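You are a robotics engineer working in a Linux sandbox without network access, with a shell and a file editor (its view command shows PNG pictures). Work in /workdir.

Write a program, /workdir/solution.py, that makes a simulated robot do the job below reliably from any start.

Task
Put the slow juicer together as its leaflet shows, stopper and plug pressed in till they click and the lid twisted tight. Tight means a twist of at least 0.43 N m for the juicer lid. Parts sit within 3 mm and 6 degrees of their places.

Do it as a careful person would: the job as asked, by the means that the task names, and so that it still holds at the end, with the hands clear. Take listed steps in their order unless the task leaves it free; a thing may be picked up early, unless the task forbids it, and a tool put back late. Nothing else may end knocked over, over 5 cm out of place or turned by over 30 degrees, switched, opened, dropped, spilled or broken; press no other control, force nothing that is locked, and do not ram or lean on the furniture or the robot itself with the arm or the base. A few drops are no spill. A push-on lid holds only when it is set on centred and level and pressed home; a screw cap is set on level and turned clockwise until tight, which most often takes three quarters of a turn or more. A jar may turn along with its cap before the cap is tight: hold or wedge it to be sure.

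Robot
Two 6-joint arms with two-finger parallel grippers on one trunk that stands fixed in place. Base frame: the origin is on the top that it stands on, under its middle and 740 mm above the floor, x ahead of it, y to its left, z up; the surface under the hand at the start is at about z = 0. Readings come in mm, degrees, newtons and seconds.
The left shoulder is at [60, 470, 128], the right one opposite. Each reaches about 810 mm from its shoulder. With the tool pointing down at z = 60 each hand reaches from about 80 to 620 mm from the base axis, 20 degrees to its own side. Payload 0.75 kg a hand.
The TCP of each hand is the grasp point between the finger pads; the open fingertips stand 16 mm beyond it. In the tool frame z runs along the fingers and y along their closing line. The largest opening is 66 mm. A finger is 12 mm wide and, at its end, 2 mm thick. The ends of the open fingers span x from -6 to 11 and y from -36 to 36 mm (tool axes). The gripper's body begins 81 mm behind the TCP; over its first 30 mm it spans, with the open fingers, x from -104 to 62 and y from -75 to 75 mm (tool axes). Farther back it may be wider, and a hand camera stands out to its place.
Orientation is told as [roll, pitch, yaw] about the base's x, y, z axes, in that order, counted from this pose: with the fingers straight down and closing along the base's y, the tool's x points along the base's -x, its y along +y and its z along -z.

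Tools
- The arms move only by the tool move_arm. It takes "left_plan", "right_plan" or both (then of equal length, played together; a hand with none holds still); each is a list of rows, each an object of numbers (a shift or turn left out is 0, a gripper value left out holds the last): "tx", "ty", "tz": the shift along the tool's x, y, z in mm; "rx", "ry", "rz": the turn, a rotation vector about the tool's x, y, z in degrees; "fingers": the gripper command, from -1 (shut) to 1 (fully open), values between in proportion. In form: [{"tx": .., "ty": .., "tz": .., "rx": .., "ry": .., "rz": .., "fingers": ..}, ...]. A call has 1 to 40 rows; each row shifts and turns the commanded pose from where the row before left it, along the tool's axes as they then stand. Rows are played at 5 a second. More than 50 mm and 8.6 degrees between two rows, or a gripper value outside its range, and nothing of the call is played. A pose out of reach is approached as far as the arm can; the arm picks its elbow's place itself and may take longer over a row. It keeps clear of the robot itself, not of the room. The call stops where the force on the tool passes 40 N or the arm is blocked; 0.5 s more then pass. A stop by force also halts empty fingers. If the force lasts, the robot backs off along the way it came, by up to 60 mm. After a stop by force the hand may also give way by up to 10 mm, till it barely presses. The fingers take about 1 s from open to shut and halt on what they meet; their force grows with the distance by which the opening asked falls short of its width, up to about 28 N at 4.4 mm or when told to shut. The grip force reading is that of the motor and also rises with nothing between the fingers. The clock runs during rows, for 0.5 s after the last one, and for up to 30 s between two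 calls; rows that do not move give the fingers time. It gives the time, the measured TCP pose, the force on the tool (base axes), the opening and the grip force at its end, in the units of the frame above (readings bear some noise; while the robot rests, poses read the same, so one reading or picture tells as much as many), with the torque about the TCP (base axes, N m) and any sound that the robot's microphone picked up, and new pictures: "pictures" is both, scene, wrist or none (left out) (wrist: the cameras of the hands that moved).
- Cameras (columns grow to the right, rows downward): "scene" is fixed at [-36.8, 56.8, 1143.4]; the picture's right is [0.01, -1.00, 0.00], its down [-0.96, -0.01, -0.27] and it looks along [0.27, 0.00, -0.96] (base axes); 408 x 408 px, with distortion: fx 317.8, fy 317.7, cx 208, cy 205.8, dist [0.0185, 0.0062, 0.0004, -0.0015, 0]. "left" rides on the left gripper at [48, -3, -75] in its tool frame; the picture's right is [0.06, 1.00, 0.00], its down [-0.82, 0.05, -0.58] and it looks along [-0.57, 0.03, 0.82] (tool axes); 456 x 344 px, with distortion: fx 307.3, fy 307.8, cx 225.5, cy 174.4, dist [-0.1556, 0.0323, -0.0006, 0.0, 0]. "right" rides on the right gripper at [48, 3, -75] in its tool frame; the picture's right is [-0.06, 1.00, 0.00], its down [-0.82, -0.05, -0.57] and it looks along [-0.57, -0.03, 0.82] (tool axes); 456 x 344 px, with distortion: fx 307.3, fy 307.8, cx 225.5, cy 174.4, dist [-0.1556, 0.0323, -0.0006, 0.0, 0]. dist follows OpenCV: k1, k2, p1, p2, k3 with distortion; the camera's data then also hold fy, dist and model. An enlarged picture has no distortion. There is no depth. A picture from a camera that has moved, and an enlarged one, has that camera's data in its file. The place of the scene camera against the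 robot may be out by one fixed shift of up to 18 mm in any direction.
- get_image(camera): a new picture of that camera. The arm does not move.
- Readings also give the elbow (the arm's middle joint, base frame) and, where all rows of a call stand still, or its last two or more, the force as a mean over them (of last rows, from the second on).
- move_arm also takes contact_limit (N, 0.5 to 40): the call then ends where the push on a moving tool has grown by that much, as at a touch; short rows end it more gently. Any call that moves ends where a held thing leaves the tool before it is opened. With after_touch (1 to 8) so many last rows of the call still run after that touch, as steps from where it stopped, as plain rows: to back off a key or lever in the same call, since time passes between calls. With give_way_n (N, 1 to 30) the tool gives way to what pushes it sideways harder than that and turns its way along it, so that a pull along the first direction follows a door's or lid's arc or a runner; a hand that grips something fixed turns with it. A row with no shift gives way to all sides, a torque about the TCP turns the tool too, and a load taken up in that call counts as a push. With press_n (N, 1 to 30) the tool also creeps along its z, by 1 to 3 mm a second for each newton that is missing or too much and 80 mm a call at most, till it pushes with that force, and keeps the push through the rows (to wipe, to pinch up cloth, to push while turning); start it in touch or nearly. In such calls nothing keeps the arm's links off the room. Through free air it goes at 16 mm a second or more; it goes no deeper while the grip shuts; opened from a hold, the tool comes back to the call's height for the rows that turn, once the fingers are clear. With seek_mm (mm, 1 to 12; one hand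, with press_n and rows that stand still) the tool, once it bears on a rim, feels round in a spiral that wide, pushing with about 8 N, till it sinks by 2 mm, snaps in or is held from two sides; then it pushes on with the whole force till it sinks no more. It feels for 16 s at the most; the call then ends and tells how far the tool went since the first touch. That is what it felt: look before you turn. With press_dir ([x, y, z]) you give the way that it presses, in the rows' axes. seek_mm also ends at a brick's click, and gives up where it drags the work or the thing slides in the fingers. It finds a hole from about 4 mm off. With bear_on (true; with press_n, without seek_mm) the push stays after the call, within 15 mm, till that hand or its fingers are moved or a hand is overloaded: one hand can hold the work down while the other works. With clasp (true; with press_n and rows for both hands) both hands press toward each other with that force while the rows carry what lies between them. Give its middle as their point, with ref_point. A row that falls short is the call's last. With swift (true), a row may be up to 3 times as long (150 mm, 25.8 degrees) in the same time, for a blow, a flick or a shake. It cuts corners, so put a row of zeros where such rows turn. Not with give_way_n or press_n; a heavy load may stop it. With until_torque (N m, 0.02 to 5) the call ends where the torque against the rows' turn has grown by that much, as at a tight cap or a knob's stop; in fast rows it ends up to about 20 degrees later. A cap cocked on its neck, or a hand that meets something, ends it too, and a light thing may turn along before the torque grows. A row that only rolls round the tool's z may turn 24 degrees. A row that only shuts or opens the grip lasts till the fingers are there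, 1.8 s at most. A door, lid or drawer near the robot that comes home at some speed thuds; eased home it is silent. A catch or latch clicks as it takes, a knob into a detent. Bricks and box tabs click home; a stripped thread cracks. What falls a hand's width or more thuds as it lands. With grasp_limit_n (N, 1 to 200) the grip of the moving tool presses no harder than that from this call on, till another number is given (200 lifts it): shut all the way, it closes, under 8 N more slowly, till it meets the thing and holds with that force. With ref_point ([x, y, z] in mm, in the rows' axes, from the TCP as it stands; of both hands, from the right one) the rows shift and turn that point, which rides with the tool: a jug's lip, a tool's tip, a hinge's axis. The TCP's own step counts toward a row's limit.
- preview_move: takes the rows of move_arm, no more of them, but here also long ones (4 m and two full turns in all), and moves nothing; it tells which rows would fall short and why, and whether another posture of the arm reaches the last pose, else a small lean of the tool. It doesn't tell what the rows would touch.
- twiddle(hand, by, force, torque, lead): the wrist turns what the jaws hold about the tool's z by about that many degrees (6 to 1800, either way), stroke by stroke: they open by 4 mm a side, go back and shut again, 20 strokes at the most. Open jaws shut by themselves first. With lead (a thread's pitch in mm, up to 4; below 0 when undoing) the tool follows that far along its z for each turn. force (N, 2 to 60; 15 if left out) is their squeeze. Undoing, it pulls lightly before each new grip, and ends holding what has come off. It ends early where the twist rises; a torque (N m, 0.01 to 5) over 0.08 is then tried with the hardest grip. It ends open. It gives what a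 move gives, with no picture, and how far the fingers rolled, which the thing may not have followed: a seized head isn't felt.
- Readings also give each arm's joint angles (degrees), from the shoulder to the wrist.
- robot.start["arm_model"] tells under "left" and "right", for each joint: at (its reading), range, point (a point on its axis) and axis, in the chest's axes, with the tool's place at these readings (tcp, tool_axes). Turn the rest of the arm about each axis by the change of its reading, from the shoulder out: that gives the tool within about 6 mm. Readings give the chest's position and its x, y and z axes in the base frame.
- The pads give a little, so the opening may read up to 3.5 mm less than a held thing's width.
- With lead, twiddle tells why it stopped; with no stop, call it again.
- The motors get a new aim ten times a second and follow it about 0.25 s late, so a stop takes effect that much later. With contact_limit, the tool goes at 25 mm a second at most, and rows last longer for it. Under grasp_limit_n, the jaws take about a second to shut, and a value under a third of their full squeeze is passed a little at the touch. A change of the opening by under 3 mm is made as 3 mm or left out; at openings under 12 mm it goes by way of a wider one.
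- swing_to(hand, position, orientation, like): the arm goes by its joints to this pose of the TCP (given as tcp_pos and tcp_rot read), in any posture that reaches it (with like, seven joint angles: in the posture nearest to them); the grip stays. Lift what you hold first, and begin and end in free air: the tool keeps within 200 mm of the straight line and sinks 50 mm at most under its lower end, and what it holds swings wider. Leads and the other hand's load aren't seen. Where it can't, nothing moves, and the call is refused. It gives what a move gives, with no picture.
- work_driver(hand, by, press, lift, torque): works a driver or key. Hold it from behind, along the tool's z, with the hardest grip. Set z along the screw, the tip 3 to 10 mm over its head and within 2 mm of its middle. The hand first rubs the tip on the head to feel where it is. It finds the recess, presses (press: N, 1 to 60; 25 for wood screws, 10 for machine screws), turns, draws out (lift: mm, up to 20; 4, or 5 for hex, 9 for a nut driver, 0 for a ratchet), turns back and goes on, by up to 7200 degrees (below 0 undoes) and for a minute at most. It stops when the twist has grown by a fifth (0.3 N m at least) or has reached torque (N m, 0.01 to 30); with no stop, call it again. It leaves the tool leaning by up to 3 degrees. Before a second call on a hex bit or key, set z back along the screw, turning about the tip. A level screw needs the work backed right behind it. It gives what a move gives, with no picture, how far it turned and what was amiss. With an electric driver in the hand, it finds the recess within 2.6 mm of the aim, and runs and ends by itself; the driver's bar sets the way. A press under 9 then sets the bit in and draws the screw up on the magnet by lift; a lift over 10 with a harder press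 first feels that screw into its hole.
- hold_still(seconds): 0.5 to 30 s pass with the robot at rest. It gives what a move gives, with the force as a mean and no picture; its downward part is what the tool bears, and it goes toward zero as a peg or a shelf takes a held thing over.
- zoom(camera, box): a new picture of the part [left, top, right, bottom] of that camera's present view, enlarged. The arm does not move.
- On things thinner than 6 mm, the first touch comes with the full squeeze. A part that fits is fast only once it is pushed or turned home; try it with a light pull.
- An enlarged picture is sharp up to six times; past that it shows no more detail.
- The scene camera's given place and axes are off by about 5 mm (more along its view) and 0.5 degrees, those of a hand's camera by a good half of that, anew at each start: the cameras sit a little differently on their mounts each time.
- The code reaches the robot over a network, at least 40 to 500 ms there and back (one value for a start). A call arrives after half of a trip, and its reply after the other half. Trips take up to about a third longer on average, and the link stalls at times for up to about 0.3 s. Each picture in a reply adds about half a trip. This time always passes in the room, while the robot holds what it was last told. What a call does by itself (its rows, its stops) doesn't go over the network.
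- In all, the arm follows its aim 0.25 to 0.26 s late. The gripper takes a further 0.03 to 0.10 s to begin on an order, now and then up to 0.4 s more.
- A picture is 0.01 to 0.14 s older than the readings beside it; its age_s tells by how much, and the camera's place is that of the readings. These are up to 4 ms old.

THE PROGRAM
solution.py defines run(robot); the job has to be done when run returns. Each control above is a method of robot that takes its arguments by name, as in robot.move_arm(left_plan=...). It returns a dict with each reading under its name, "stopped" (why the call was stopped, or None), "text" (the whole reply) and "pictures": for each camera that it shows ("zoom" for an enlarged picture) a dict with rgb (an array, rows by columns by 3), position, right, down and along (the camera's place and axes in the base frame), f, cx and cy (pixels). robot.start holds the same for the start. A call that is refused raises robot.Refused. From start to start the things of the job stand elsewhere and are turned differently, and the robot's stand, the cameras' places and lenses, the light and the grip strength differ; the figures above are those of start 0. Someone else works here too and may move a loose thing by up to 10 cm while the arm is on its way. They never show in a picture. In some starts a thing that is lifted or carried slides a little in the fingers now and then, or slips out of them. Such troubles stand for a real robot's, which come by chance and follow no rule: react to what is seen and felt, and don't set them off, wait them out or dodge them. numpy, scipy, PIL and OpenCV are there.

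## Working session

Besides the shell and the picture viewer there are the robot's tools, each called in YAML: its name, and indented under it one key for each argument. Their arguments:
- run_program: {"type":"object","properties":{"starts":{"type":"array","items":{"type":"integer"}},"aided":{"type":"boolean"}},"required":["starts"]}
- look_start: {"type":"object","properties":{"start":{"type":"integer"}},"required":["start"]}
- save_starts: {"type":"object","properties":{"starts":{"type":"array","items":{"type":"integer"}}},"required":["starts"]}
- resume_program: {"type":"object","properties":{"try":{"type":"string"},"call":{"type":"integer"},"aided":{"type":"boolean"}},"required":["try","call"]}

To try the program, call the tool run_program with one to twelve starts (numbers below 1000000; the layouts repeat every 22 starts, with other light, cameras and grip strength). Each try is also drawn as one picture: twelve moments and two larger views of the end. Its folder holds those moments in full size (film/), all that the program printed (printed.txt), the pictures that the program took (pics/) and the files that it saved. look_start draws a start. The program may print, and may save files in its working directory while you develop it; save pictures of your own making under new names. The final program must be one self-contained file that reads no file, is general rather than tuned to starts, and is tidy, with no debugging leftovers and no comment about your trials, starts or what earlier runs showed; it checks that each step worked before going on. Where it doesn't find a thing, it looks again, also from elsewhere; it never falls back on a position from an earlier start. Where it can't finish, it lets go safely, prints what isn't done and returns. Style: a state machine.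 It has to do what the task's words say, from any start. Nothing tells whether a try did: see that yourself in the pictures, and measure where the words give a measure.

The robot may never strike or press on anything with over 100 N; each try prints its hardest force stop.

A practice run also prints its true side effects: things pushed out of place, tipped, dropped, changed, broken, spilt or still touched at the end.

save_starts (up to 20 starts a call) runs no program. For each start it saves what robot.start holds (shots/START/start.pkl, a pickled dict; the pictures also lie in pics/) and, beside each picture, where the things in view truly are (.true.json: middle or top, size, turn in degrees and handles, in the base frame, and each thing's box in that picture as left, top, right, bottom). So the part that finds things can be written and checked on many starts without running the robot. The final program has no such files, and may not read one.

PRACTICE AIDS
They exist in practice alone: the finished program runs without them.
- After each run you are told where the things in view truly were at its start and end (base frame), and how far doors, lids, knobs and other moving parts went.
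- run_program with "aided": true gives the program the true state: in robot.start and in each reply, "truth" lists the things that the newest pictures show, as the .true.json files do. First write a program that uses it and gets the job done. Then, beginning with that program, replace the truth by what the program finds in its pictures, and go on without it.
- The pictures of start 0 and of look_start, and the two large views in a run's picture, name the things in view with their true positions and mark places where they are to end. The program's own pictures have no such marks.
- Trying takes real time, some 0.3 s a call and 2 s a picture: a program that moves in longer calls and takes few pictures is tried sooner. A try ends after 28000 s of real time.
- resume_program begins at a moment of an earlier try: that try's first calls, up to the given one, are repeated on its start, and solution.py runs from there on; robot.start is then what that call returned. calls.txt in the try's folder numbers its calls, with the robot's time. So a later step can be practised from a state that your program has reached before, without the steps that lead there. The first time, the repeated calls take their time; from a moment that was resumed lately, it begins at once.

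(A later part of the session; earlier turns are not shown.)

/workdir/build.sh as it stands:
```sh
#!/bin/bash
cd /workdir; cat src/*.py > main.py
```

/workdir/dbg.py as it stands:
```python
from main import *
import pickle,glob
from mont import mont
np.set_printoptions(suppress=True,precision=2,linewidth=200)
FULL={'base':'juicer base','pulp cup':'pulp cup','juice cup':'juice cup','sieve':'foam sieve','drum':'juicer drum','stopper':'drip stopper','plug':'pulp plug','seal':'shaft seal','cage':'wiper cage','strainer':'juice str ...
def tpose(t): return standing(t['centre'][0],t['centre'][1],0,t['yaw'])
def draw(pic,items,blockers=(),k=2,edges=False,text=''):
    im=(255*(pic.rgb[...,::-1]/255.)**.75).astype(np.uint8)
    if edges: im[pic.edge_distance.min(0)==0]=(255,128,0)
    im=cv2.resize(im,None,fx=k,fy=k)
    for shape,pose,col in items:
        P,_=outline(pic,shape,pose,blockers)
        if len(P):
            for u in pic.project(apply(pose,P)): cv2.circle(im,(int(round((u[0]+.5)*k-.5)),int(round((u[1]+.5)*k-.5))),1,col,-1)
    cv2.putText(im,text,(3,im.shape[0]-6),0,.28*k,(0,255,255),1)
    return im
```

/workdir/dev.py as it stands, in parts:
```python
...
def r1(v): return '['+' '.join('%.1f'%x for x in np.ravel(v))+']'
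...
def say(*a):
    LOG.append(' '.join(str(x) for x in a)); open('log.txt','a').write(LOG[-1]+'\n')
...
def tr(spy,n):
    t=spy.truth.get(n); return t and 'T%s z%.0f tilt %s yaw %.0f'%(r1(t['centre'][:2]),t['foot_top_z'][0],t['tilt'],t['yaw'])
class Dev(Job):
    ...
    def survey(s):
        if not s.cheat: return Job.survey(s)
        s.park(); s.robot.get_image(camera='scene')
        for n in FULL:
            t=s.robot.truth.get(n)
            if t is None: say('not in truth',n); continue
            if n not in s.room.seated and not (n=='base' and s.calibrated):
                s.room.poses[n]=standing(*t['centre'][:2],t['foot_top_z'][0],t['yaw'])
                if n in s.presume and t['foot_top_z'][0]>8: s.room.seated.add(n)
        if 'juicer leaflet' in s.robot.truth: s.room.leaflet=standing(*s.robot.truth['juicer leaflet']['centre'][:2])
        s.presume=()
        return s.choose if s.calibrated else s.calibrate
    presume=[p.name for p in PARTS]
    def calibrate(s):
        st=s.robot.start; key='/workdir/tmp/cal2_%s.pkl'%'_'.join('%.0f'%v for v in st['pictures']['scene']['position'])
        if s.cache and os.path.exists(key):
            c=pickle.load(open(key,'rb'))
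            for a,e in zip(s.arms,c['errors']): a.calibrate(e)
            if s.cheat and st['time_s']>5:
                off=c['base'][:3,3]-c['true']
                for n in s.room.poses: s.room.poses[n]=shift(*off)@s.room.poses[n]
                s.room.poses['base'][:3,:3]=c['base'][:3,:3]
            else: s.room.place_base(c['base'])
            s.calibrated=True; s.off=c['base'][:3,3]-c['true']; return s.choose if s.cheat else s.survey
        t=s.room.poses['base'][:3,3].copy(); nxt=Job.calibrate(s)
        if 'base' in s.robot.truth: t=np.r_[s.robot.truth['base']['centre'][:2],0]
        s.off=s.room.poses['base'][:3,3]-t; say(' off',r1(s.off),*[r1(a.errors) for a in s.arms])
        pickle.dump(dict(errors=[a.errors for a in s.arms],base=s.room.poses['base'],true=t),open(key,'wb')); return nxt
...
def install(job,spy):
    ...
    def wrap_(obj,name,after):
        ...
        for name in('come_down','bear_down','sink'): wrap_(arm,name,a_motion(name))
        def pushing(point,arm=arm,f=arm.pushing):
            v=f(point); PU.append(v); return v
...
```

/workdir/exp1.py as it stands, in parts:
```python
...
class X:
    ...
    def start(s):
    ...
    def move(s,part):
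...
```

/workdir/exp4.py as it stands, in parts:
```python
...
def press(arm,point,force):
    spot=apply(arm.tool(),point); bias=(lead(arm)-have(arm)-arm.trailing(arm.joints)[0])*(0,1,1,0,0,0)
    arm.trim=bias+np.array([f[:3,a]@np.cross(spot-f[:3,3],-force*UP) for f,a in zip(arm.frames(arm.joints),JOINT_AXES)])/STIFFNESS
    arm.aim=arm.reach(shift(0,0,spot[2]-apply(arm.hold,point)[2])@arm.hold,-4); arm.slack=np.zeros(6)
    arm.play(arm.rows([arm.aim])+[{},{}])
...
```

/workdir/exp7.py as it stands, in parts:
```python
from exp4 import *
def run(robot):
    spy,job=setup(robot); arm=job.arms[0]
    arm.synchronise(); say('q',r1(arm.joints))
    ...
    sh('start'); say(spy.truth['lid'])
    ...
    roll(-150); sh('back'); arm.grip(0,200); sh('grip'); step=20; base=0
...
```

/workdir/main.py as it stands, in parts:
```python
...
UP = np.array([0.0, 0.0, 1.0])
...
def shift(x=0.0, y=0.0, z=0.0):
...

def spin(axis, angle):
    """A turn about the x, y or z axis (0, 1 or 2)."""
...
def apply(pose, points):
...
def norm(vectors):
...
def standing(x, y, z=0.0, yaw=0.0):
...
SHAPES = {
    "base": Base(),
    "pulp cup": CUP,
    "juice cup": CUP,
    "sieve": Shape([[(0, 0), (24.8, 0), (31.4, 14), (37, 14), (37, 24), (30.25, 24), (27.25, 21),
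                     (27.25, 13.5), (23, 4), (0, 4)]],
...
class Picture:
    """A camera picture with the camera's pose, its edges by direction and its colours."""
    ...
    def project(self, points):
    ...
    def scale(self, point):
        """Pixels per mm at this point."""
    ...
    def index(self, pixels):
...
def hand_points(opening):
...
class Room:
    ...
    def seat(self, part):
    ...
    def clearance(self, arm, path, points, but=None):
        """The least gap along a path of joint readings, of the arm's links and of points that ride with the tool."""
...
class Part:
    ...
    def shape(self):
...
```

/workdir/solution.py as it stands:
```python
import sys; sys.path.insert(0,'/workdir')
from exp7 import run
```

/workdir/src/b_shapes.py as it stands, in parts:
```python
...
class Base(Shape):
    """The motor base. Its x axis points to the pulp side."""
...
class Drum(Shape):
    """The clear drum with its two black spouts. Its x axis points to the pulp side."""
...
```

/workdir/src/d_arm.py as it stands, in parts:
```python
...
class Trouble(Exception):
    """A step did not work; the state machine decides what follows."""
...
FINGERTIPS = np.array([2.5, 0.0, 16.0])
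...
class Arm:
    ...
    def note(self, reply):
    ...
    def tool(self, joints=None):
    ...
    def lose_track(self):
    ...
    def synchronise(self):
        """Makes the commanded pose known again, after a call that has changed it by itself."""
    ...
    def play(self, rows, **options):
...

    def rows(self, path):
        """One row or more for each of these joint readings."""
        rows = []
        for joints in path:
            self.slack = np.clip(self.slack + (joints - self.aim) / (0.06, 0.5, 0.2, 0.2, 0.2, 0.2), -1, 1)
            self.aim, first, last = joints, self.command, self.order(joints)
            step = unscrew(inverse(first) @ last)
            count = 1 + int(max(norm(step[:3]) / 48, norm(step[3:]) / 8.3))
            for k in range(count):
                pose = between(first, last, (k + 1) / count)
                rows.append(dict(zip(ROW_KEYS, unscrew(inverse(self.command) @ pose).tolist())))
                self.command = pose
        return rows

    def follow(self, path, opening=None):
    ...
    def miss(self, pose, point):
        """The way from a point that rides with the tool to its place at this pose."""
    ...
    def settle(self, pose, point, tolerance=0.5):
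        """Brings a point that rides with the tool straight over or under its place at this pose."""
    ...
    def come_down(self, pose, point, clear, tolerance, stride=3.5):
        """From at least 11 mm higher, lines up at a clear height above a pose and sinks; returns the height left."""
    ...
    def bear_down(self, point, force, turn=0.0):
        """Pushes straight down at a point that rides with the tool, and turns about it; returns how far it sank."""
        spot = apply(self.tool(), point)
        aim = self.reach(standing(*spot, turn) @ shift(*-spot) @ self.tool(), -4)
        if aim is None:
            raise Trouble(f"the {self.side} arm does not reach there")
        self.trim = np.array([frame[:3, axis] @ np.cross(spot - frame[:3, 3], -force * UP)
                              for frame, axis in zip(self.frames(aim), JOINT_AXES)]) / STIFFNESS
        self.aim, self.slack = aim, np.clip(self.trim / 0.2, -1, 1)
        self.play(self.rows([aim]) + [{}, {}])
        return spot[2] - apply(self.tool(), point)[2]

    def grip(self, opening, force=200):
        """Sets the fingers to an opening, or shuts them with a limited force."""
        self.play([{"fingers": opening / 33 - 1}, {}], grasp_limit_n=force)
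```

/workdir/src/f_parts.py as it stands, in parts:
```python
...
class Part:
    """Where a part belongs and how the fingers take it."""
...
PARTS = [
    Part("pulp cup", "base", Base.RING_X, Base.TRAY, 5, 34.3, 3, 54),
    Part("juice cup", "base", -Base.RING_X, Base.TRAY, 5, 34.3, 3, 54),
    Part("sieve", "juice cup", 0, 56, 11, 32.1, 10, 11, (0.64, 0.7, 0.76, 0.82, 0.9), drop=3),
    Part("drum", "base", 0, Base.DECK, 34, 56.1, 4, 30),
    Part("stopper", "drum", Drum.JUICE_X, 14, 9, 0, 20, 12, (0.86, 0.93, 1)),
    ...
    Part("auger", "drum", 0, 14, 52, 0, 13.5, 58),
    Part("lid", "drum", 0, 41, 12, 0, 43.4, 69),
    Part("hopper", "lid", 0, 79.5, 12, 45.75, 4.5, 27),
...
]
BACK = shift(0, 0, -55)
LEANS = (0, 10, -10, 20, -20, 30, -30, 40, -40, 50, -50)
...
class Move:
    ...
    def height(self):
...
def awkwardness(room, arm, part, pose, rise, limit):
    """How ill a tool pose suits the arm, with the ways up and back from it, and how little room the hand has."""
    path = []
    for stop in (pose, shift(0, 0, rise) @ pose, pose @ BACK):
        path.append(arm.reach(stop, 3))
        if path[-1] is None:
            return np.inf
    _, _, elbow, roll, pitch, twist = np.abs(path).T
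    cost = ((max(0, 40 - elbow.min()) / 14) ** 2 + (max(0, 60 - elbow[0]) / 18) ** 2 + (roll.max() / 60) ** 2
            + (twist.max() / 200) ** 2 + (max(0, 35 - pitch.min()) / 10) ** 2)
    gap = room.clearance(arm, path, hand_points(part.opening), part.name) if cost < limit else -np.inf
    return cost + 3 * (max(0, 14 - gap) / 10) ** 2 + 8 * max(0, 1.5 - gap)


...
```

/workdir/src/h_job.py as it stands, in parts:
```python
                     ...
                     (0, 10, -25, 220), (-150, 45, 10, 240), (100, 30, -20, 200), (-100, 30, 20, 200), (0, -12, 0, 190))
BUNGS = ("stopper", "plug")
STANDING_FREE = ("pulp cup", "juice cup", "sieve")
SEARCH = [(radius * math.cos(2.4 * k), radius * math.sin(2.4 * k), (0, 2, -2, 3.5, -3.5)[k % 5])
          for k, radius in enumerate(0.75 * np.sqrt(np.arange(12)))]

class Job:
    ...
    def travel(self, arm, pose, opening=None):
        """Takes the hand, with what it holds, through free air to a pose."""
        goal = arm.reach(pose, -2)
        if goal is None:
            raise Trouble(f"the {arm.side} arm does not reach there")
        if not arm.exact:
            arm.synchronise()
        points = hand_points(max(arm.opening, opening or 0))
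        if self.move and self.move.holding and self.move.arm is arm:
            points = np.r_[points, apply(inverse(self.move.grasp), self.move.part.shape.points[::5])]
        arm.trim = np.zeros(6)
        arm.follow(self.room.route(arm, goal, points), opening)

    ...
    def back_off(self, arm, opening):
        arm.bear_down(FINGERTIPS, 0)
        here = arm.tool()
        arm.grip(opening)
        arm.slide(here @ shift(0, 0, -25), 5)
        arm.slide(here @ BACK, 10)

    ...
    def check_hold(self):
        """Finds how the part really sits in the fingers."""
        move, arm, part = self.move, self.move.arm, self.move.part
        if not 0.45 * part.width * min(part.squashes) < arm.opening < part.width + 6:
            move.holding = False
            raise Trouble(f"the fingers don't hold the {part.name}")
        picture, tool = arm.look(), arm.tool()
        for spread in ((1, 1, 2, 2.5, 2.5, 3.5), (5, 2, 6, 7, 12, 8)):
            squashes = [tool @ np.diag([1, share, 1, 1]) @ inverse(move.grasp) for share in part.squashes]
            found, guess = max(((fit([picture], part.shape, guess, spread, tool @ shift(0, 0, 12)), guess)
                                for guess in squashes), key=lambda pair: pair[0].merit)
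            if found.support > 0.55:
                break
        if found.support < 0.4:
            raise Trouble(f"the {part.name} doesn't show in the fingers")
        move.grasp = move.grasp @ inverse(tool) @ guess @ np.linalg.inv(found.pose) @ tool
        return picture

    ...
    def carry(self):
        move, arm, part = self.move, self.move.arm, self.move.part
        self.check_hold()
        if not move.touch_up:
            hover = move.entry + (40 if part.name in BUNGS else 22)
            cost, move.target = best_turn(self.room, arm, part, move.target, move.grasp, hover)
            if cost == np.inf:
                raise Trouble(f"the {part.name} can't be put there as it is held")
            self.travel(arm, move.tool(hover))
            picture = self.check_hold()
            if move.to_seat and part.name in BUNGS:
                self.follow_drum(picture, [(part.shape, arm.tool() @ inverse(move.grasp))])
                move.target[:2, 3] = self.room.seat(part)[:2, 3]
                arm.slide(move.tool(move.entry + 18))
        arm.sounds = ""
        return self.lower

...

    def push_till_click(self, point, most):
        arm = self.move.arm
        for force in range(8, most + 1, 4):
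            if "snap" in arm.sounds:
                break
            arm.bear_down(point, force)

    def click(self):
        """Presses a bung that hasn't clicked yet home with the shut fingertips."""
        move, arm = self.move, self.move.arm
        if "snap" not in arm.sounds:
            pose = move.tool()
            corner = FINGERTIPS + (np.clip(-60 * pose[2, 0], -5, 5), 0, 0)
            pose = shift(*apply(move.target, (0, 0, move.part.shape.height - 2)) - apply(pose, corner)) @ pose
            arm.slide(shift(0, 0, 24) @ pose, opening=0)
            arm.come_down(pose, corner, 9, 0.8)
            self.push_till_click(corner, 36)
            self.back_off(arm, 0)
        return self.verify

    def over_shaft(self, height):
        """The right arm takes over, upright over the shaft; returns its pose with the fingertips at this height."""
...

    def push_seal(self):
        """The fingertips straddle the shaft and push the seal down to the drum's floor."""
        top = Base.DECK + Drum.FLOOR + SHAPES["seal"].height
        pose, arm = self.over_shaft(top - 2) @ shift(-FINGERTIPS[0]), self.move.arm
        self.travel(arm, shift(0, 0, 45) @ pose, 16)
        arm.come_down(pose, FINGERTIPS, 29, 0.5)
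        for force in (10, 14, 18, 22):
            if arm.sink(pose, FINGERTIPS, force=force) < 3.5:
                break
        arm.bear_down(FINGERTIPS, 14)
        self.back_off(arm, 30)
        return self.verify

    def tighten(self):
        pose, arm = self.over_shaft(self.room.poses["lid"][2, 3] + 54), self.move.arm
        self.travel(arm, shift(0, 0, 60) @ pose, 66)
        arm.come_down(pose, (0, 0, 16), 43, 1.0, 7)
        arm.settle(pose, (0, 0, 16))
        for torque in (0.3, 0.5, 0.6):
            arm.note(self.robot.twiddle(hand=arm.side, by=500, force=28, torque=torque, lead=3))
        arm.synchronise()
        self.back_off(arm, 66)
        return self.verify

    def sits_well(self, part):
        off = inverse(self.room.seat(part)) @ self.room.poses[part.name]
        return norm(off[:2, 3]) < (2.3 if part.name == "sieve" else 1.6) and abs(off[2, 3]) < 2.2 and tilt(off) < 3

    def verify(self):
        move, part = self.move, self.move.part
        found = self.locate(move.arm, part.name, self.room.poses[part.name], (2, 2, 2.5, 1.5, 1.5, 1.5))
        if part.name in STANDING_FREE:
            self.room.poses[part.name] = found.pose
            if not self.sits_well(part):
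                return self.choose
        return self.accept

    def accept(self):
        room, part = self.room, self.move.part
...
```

```bash
cd /workdir
python - <<'E'
import re
s=open('src/d_arm.py').read()
s=s.replace('''    def rows(self, path):
        """One row or more for each of these joint readings."""''','''    def rows(self, path, stride=48.0):
        """One row or more for each of these joint readings."""''')
s=s.replace("norm(step[:3]) / 48,","norm(step[:3]) / stride,")
s=s.replace("self.play(self.rows([aim]) + [{}, {}])","self.play(self.rows([aim], 5) + [{}, {}])")
s=s.replace('''    def grip(self, opening, force=200):''','''    def press(self, force):
        """Lets the arm's own control push straight down with this force for a while."""
        down = self.tool()[:3, :3].T @ -UP
        self.note(self.robot.move_arm(**{f"{self.side}_plan": [{}] * 12}, press_n=force, press_dir=down.tolist()))
        self.lose_track()

    def roll(self, angle):
        """Turns the last joint; returns the torque against a clockwise turn, seen from above."""
        count = 1 + int(abs(angle) / 8)
        self.follow([self.aim + (0, 0, 0, 0, 0, angle * (k + 1) / count) for k in range(count)])
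        return self.reply[f"{self.side}_wrist_torque"][2]

    def grip(self, opening, force=200):''')
open('src/d_arm.py','w').write(s)

s=open('src/f_parts.py').read()
s=s.replace('''Part("lid", "drum", 0, 41, 12, 0, 43.4, 69),''','''Part("lid", "drum", 0, 40.3, 9, 0, 43.4, 69, drop=3),''')
s=s.replace('''    gap = room.clearance(arm, path, hand_points(part.opening), part.name) if''','''    if part.name in PUSH_FITS and pose[2, 3] > Base.DECK:
        cost += (max(0, 68 - elbow[0]) / 8) ** 2
    gap = room.clearance(arm, path, hand_points(part.opening), part.name) if''')
s=s.replace('''BACK = shift''','''BUNGS = ("stopper", "plug")
PUSH_FITS = (*BUNGS, "seal")
STANDING_FREE = ("pulp cup", "juice cup", "sieve")
BACK = shift''')
open('src/f_parts.py','w').write(s)

s=open('src/h_job.py').read()
s=s.replace('''BUNGS = ("stopper", "plug")
STANDING_FREE = ("pulp cup", "juice cup", "sieve")
''','''TIGHT, TIGHTEST = 0.52, 0.66    # N m on the lid as read: what will do, with room for the wrist's friction, and the aim
''')
s=s.replace('''        arm.bear_down(FINGERTIPS, 0)
        here = arm.tool()''','''        if not arm.exact:
            arm.synchronise()
        arm.bear_down(FINGERTIPS, 0)
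        here = arm.tool()''')
s=s.replace('''        if not 0.45 * part.width * min(part.squashes) < arm.opening < part.width + 6:
            move.holding = False
            raise Trouble(f"the fingers don't hold the {part.name}")
''','')
s=s.replace('''        if move.to_seat and part.name in BUNGS:
            self.push_till_click(move.foot, 24)
''','''        if move.to_seat and part.name in BUNGS:
            self.press_till(lambda: "snap" in arm.sounds, (10, 14, 18))
        if move.to_seat and part.name == "seal":
            arm.grip(0)
            self.press_till(lambda: move.height() < -10, (10, 14, 18, 20))
''')
a=s.index("    def push_till_click"); b=s.index("    def click")
s=s[:a]+'''    def press_till(self, home, forces):
        """Presses harder and harder till a test says that the part is home; returns the test's last word."""
        for force in forces:
            if home():
                break
            self.move.arm.press(force)
        return home()

'''+s[b:]
s=s.replace("self.push_till_click(corner, 36)",'self.press_till(lambda: "snap" in arm.sounds, range(14, 31, 4))')
a=s.index("    def push_seal"); b=s.index("    def sits_well")
s=s[:a]+'''    def push_seal(self):
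        """The fingertips straddle the shaft and push the seal down to the drum's floor."""
        top = Base.DECK + Drum.FLOOR + SHAPES["seal"].height
        pose, arm = self.over_shaft(top - 2) @ shift(-FINGERTIPS[0]), self.move.arm
        self.travel(arm, shift(0, 0, 45) @ pose, 18)
        arm.come_down(pose, FINGERTIPS, 27, 0.5)
        home = self.press_till(lambda: arm.miss(pose, FINGERTIPS)[2] > -3.6, (12, 16, 20, 23, 26, 28, 30, 30))
        self.back_off(arm, 30)
        if not home:
            raise Trouble("the seal doesn't go down the shaft")
        return self.verify

    def tighten(self):
        """Takes the lid by its chute and turns it clockwise, stroke by stroke, till the wrist reads that it is tight."""
        pose, arm = self.over_shaft(self.room.poses["lid"][2, 3] + 56) @ spin(2, -150), self.move.arm
        self.travel(arm, shift(0, 0, 58) @ pose, 66)
        arm.come_down(pose, (0, 0, 16), 41, 1.0, 7)
        most = 0.0
        for stroke in range(5):
            arm.settle(pose, (0, 0, 16))
            arm.grip(0)
            turned, slipped, torque, peak = 0, 0, 0.0, 0.0
            while peak < TIGHTEST and slipped < 4 and turned < 290:
                step = 3 if max(most, peak) > 0.25 else 12
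                turned, torque = turned + step, arm.roll(step)
                slipped, peak = (slipped + 1) * (0.25 < peak > torque), max(peak, torque)
            most = max(most, peak)
            arm.roll(-2 * torque)
            arm.grip(66)
            if most >= TIGHTEST - 0.05 * stroke and most >= TIGHT:
                break
            arm.roll(-turned)
        self.back_off(arm, 66)
        if most < TIGHT:
            raise Trouble(f"the lid takes only {most:.2f} N m")
        return self.verify

'''+s[b:]
open('src/h_job.py','w').write(s)

s=open('dev.py').read()
s=s.replace("""        def pushing(point,arm=arm""","""        def a_press(r,a,k,b,arm=arm): say('   [%d] press'%spy.n,a[0],'tips',r1(apply(arm.tool(),FINGERTIPS)-job.room.seat(job.move.part)[:3,3]),'elbow %.0f'%arm.joints[2],r1(arm.reply[arm.side+'_force']),arm.opening)
        def a_roll(r,a,k,b,arm=arm):
            if r>0.2 or a[0]<0: say('   [%d] roll %.0f'%(spy.n,a[0]),r,'q6 %.0f'%arm.joints[5],tr(spy,'lid'))
        wrap_(arm,'press',a_press); wrap_(arm,'roll',a_roll)
        def pushing(point,arm=arm""")
s=s.replace("""                s.room.poses[n]=standing(*t['centre'][:2],t['foot_top_z'][0],t['yaw'])""","""                s.room.poses[n]=standing(*t['centre'][:2],t['foot_top_z'][0],t['yaw'])
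                if s.calibrated: s.room.poses[n]=shift(*s.off)@s.room.poses[n]""")
s=s.replace("""            if s.cheat and st['time_s']>5:""","""            if s.cheat:""")
s=s.replace("""                if n in s.presume and t['foot_top_z'][0]>8: s.room.seated.add(n)""","""                if n in s.presume and t['foot_top_z'][0]>8: s.room.seated.add(n)
        if s.robot.start['time_s']>5 and s.presume:
            for p in PARTS:
                if p.name not in s.room.poses: s.room.poses[p.name]=s.room.seat(p); s.room.seated.add(p.name)""")
open('dev.py','w').write(s)
E
./build.sh; echo "import sys; sys.path.insert(0,'/workdir')
from dev import run" > solution.py; tail -3 runs/023_start0/calls.txt
```

```text
553 792.1 s move_arm
554 795.9 s move_arm
555 795.9 s get_image
```

resume_program:
  try: "023_start0"
  call: 555
  aided: true

```text
start 0: the program ran to its end; ended at 1048 s after 172 calls; force stops 0; side effects: none; picture: runs/024_start0/film.png
truly, at the start (base frame, mm): juicer base middle [320.0, -70.0, 69.0], turned -90.0 degrees; juice cup middle [201.0, -329.0, 35.0], turned 66.0 degrees; pulp cup middle [373.0, -517.0, 35.0], turned -116.0 degrees; foam sieve middle [182.0, 53.0, 12.0], turned 157.0 degrees; juicer drum middle [475.0, 190.0, 25.0], turned -90.0 degrees; shaft seal middle [165.0, -175.0, 5.0], turned 178.0 degrees; wiper cage middle [381.0, -342.0, 28.0], turned -76.0 degrees; juice strainer middle [469.0, -19.0, 33.0], turned -74.0 degrees; juicer auger middle [530.0, -404.0, 35.0], turned 69.0 degrees; feed hopper middle [469.0, -199.0, 18.0], turned -90.0 degrees; food pusher middle [142.0, -114.0, 40.0], turned 36.0 degrees; drip stopper middle [136.0, 168.0, 11.0], turned 76.0 degrees; pulp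 plug middle [163.0, -227.0, 11.0], turned 69.0 degrees; juicer lid middle [327.0, 261.0, 46.0], turned -6.0 degrees; puzzle slider middle [325.0, 480.0, 14.0], turned -90.0 degrees; locking bone middle [235.0, 480.0, 11.0], turned -90.0 degrees
truly, at the end (base frame, mm): juicer base middle [320.0, -70.0, 69.0], turned -90.0 degrees; juice cup middle [317.0, 62.0, 47.0], turned 122.0 degrees; pulp cup middle [319.0, -201.0, 47.0], turned -61.0 degrees; foam sieve middle [317.0, 61.0, 80.0], turned -143.0 degrees; juicer drum middle [320.0, -70.0, 130.0], turned -91.0 degrees; feed hopper middle [320.0, -70.0, 243.0], turned -47.0 degrees; food pusher middle [320.0, -69.0, 234.0], turned 28.0 degrees; drip stopper middle [322.0, 8.0, 130.0], turned 54.0 degrees; pulp plug middle [318.0, -149.0, 130.0], turned 86.0 degrees; juicer lid middle [320.0, -70.0, 191.0], turned 118.0 degrees; feeder leaflet middle [429.0, -950.0, 133.0], turned -90.0 degrees; puzzle board middle [310.0, 810.0, 33.0], turned -90.0 degrees; nectar basin middle [150.0, -950.0, 34.0], turned -90.0 degrees; feeder cover middle [150.0, -715.0, 15.0], turned -90.0 degrees; hiding cup middle [465.0, 840.0, 21.0], turned -90.0 degrees; locking bone middle [235.0, 565.0, 11.0], turned -90.0 degrees
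```

```bash
cd /workdir; cat runs/024_start0/log.txt | cut -c1-300 | head -50
```

```text
 > survey call 2
not in truth seal
not in truth cage
not in truth strainer
 > calibrate call 5
== hopper right lean 10 cost 0.3  call 5 t 805 real 7
  look hopper sup 0.92 seen 0.38 [-1.0 -2.1 0.1] tilt 0.2 T[469.0 -199.0] z0 tilt 0 yaw -90
   [15] come_down [-0.2 -0.7 -0.2] P -5 -4 -3 -2 -3 -2
    [16] MOVED hopper [469.0 -199.0 18.0] [466.0 -200.0 18.0] 1
  hold sup 0.95 seen 0.13 k 1.00 n 1 [0.3 -0.5 0.6 -1.1 0.4 -3.0] open 3.6 tilt 0.8 at [463.8 -203.4 25.5] T[466.0 -202.0] z26 tilt 0 yaw -87
  hold sup 0.95 seen 0.13 k 1.00 n 1 [0.0 0.0 0.2 0.2 0.1 -0.0] open 3.6 tilt 0.8 at [317.8 -69.5 255.4] T[319.0 -69.0] z256 tilt 0 yaw -47
   [32] come_down  -0.1 foot [-0.0 0.3 -0.1] tilt 0.3 [11.8 15.4 10.5] 3.6 P -24 -22 -23 -19 -19 -22 -20
  look hopper sup 0.89 seen 0.37 [-0.6 0.2 0.1] tilt 0.4 T[320.0 -70.0] z225 tilt 0 yaw -47
== pusher right lean 20 cost 1.1  call 37 t 851 real 59
  look pusher sup 0.82 seen 0.65 [-0.5 2.1 -0.7] tilt 0.1 T[142.0 -114.0] z0 tilt 0 yaw 36
   [48] come_down [0.7 -0.3 -0.2] P -4 -4 -5 -6 -5 -5 -4
  hold sup 0.73 seen 0.49 k 1.00 n 1 [-0.1 -0.5 0.1 -0.4 0.1 0.2] open 23.7 tilt 0.8 at [140.5 -115.5 25.0] T[142.0 -118.0] z25 tilt 1 yaw 36
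  hold sup 0.74 seen 0.48 k 1.00 n 1 [0.0 0.0 -0.0 0.0 -0.1 -0.0] open 23.7 tilt 0.7 at [319.1 -71.9 278.7] T[320.0 -71.0] z279 tilt 1 yaw 28
   [82] come_down  0.7 foot [-0.5 0.2 0.7] tilt 0.6 [10.4 14.6 7.9] 23.7 P -24 -24 -21 -20 -20 -22 -22 -23 -21 -20 -21 -21 -22 -20 -21 -21 -22 -24 -24 -24 -24
  look pusher sup 0.70 seen 0.62 [-1.2 -0.6 -0.3] tilt 0.1 T[320.0 -69.0] z194 tilt 0 yaw 28
== sieve left lean 0 cost 0.5  call 87 t 919 real 115
  look sieve sup 0.88 seen 0.39 [3.7 0.3 -0.7] tilt 1.0 T[318.0 63.0] z68 tilt 0 yaw 178
   [99] come_down [0.3 0.1 -0.2] P -5 -4 -3 -2 -2 -2
    [100] MOVED juice cup [319.0 62.0 47.0] [319.0 64.0 47.0] 0
    [100] MOVED sieve [318.0 63.0 80.0] [320.0 64.0 82.0] 5
  hold sup 0.93 seen 0.27 k 0.70 n 5 [-0.4 0.6 3.9 -0.2 0.2 -1.4] open 6.3 tilt 0.3 at [323.0 63.9 71.1] T[320.0 64.0] z69 tilt 3 yaw 179
   [110] come_down  0.4 foot [-0.0 -0.2 0.4] tilt 0.6 [-3.8 2.1 1.8] 6.0 P -20 -17 -14 -12 -6 -3
    [111] MOVED juice cup [319.0 64.0 47.0] [317.0 63.0 47.0] 0
  look sieve sup 0.90 seen 0.45 [-0.1 7.3 2.1] tilt 4.1 T[316.0 68.0] z66 tilt 6 yaw -177
== sieve left lean 10 cost 1.1  call 115 t 964 real 163
  look sieve sup 0.95 seen 0.44 [-0.1 -1.1 0.4] tilt 5.6 T[316.0 68.0] z66 tilt 6 yaw -177
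   [126] come_down [0.8 0.1 -1.3] P -4 -4 -3 -3 -3 -1 -3
    [127] MOVED juice cup [317.0 63.0 47.0] [320.0 66.0 47.0] 0
    [127] MOVED sieve [316.0 68.0 83.0] [317.0 70.0 83.0] 6
  hold sup 0.59 seen 0.26 k 0.76 n 5 [1.5 0.5 2.7 -5.9 0.4 -0.3] open 7.2 tilt 9.3 at [318.7 69.2 71.5] T[316.0 70.0] z63 tilt 14 yaw -179
   [136] come_down  0.3 foot [0.1 -1.0 0.3] tilt 1.1 [0.8 0.2 5.8] 6.6 P -19 -15 -12 -6 -3
  look sieve sup 0.93 seen 0.47 [3.3 2.5 -0.3] tilt 0.4 T[319.0 65.0] z68 tilt 0 yaw -141
== sieve left lean 0 cost 0.7  call 141 t 1003 real 223
  look sieve sup 0.88 seen 0.40 [-0.1 0.9 -0.4] tilt 1.0 T[319.0 65.0] z68 tilt 0 yaw -141
   [151] come_down [-0.2 0.1 -0.8] P -7 -6 -4 -2 -4 -2
    [153] MOVED juice cup [320.0 66.0 47.0] [320.0 64.0 47.0] 0
  hold sup 0.85 seen 0.28 k 0.70 n 5 [2.9 0.1 2.9 2.7 1.3 -7.1] open 7.2 tilt 3.3 at [322.5 64.3 72.4] T[320.0 65.0] z70 tilt 1 yaw -137
    [156] MOVED juice cup [320.0 64.0 47.0] [318.0 65.0 47.0] 0
    [163] MOVED juice cup [318.0 65.0 47.0] [318.0 63.0 47.0] 0
    [164] MOVED juice cup [318.0 63.0 47.0] [319.0 61.0 47.0] 0
   [165] come_down  -0.8 foot [0.8 -1.5 -0.8] tilt 1.2 [4.2 -5.2 9.7] 6.9 P -2 -1 -0 1 3 3
    [166] MOVED juice cup [319.0 61.0 47.0] [317.0 62.0 47.0] 0
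  look sieve sup 0.94 seen 0.43 [1.0 -0.6 -0.6] tilt 0.6 T[317.0 61.0] z68 tilt 0 yaw -143
END t 1048 real 302 calls 172
   base T[320.0 -70.0] z0 tilt 0 yaw -90
```

```bash
cd /workdir
cat t_col.py; python - <<'E'
import pickle,numpy as np
d=pickle.load(open('runs/004_start0/survey.pkl','rb'))
print(d.keys()); t=d['tiles'][0]; print({k:(v if k!='rgb' else v.shape) for k,v in t.items()}); print({k:(v if k!='rgb' else v.shape) for k,v in d['scene'].items()})
for k in range(12):
    d=pickle.load(open(f'runs/004_start{k}/survey.pkl','rb')); s=d['scene']; print(k,np.round(s['position']),np.round(s['along'],2),round(s['f']),s['rgb'].shape,[round(t['f']) for t in d['tiles']])
E
cat runs/004_start0/solution.py | head -40
```

```text
from dbg import *
import time
cams=pickle.load(open('tmp/scams.pkl','rb')); R={n:[] for n in FULL}; W=[]; t0=time.time()
for s in range(12):
    d=pickle.load(open(f'runs/004_start{s}/survey.pkl','rb'))
    def feat(pic,P):
        c=np.log(pic.plain[pic.index(pic.project(P))]+.03); return np.c_[c[:,0]-c[:,1],c[:,2]-c[:,1],c.mean(1)]
    pic=Picture(d['scene'],cams[s]); G=np.stack(np.meshgrid(np.arange(50,520,10),np.arange(-450,350,10),[0]),-1).reshape(-1,3); w=np.median(feat(pic,G[pic.holds(G)]),0); W.append(w)
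    for n,f in FULL.items():
        pic=Picture(d['z'][f],cams[s]); g=tpose(d['truth'][f]); sh=SHAPES[n]
        o=fit([pic],sh,g@shift(6,-5,0),[8,8,0,0,0,3 if sh.keyed else 0])
        P=apply(g,sh.skin); P=P[pic.sees(P,[(sh,g)])]; F=feat(pic,P)-[0,0,w[2]]
        R[n].append(np.r_[np.median(F,0),1.48*np.median(abs(F-np.median(F,0)),0),norm(o.pose[:3,3]-g[:3,3]),o.support])
print(time.time()-t0,'wood',np.mean(W,0),np.std(W,0))
for n in R: a=np.array(R[n]); print('%10s'%n,np.median(a[:,:3],0),a[:,:3].std(0),np.median(a[:,3:6],0),'err',np.sort(a[:,6])[[6,10,11]],'sup',np.sort(a[:,7])[[0,1,6]])
dict_keys(['scene', 'truth', 'z', 'tiles'])
{'position': array([ -36.8,   56.8, 1143.4]), 'right': array([ 0.0125, -0.9999,  0.    ]), 'down': array([-0.9621, -0.012 , -0.2726]), 'along': array([ 0.2726,  0.0034, -0.9621]), 'f': 1252.8, 'cx': -303.1, 'cy': 114.3, 'age_s': 0.044, 'rgb': (408, 408, 3)}
{'position': array([ -36.8,   56.8, 1143.4]), 'right': array([ 0.0125, -0.9999,  0.    ]), 'down': array([-0.9621, -0.012 , -0.2726]), 'along': array([ 0.2726,  0.0034, -0.9621]), 'f': 317.8, 'cx': 208.0, 'cy': 205.8, 'fy': 317.7, 'dist': array([ 0.0185,  0.0062,  0.0004, -0.0015,  0.    ]), 'model': 'radial', 'age_s': 0.031, 'rgb': (408, 408, 3)}
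0 [ -37.   57. 1143.] [ 0.27  0.   -0.96] 318 (408, 408, 3) [1253, 1169, 1177, 1355, 1278, 1286]
1 [-142.  538.  929.] [ 0.36 -0.56 -0.75] 460 (408, 408, 3) [1371, 1166, 1030, 1489, 1301, 1181]
2 [  -4. -182. 1164.] [ 0.28  0.04 -0.96] 429 (408, 408, 3) [1197, 1180, 1253, 1294, 1280, 1348]
3 [ -88.  244. 1499.] [ 0.27 -0.22 -0.94] 551 (408, 408, 3) [1661, 1562, 1530, 1750, 1656, 1623]
4 [ -87.  803. 1060.] [ 0.22 -0.66 -0.71] 551 (408, 408, 3) [1640, 1414, 1234, 1730, 1514, 1350]
5 [-213. -127. 1464.] [ 0.27  0.06 -0.96] 495 (408, 408, 3) [1546, 1523, 1566, 1667, 1642, 1687]
6 [  -7.  316. 1143.] [ 0.27 -0.33 -0.91] 509 (408, 408, 3) [1367, 1224, 1160, 1452, 1321, 1260]
7 [  30. -163. 1170.] [ 0.2   0.01 -0.98] 393 (408, 408, 3) [1200, 1178, 1247, 1290, 1269, 1333]
8 [  70.  236. 1130.] [ 0.15 -0.3  -0.94] 452 (408, 408, 3) [1304, 1176, 1133, 1378, 1256, 1215]
9 [ -67. -245. 1491.] [ 0.25  0.12 -0.96] 426 (408, 408, 3) [1524, 1524, 1594, 1614, 1614, 1683]
10 [-137. -250. 1152.] [ 0.3   0.09 -0.95] 403 (408, 408, 3) [1206, 1208, 1297, 1336, 1337, 1421]
11 [-135. -177. 1482.] [ 0.25  0.09 -0.96] 455 (408, 408, 3) [1537, 1523, 1579, 1641, 1627, 1682]
import sys; sys.path.insert(0,'/workdir')
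from kin import *
np.set_printoptions(suppress=True,precision=2,linewidth=200)
def run(robot):
    L=Arm(robot,'left'); R=Arm(robot,'right'); park(robot,L,R)
    r=robot.get_image(camera='scene'); sc=r['pictures']['scene']
    tr={t['name']:t for t in r['truth']}
    out={'scene':sc,'truth':tr,'z':{}}
    def z(X,w):
        u=proj(sc,X); h=max(34,w/2*sc['f']/np.linalg.norm(np.array(X)-sc['position']))
        u=np.clip(u,h,408-h)
        return robot.zoom(camera='scene',box=[float(v) for v in (u[0]-h,u[1]-h,u[0]+h,u[1]+h)])['pictures']['zoom']
    for n,t in tr.items():
        if n.startswith(('puzzle','locking','salad')) : continue
        out['z'][n]=z(t['centre'],max(t['size'])*1.2)
    b=tr['juicer base']; e=Rz(b['yaw'])[:,0]; c=np.array(b['centre'])
    out['z']['top']=z(c+[0,0,30],100); out['z']['juice']=z(c-135*e-[0,0,60],100); out['z']['pulp']=z(c+135*e-[0,0,60],100)
    out['tiles']=[z([x,y,30],400) for x in (200,520) for y in (-400,-80,240)]
    print(list(tr))
    pickle.dump(out,open('survey.pkl','wb'))
```

```bash
cd /workdir; cat > src/g_scene.py <<'E'
# ---------------------------------------------------------------- finding the parts

TABLE = np.array([(-60.0, -700.0), (820.0, 520.0)])
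TILES = [(x, y) for x in (200, 540) for y in (-420, -80, 260)]


def overhead(robot):
    """Enlarged pictures of the scene camera, joined into one that looks straight down, at a pixel to the mm."""
    whole = robot.get_image(camera="scene")["pictures"]["scene"]
    view = Picture(whole)
    shots = [whole]
    for x, y in TILES:
        middle = np.array([x, y, 30.0])
        half = min(210 * view.scale(middle), view.size.min() / 2)
        centre = np.clip(view.project(middle), half, view.size - half)
        box = np.r_[centre - half, centre + half].tolist()
        shots.append(robot.zoom(camera="scene", box=box)["pictures"]["zoom"])
    return join(shots)


def join(shots):
    (x, y, height), (near, right), (far, left) = shots[0]["position"], *TABLE
    floor = np.stack(np.meshgrid(np.arange(far, near, -1), np.arange(left, right, -1), [0.0], indexing="ij"), -1)[:, :, 0]
    rgb, weights = np.zeros(floor.shape, np.float32), np.full(floor.shape[:2], 1e-6, np.float32)
    for shot in shots:
        view = Picture(shot)
        pixels = view.project(floor).astype(np.float32)
        inside = np.minimum(pixels, view.size - 1 - pixels).min(-1)
        weight = np.clip(inside, 0, 20 if shot is not shots[0] else 0.01)
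        rgb += weight[..., None] * cv2.remap(shot["rgb"], pixels, None, cv2.INTER_CUBIC)
        weights += weight
    return {"rgb": (rgb / weights[..., None]).astype(np.uint8), "position": (x, y, height), "right": (0, -1, 0),
            "down": (-1, 0, 0), "along": (0, 0, -1), "f": height, "cx": left - y, "cy": far - x}


E
./build.sh; cat > t_mos.py <<'E'
from dbg import *
import time
ims=[]
for s in range(12):
    d=pickle.load(open(f'runs/004_start{s}/survey.pkl','rb')); t=time.time()
    m=join([d['scene']]+d['tiles']); pickle.dump(m,open(f'tmp/mos{s}.pkl','wb')); cv2.imwrite(f'tmp/mos{s}.png',(255*(m['rgb'][...,::-1]/255.)**.8).astype(np.uint8))
print(time.time()-t)
E
python t_mos.py; python mont.py tmp/m.png 2 0.7 tmp/mos0.png tmp/mos1.png tmp/mos4.png tmp/mos9.png
```

```text
1.5073235034942627
```

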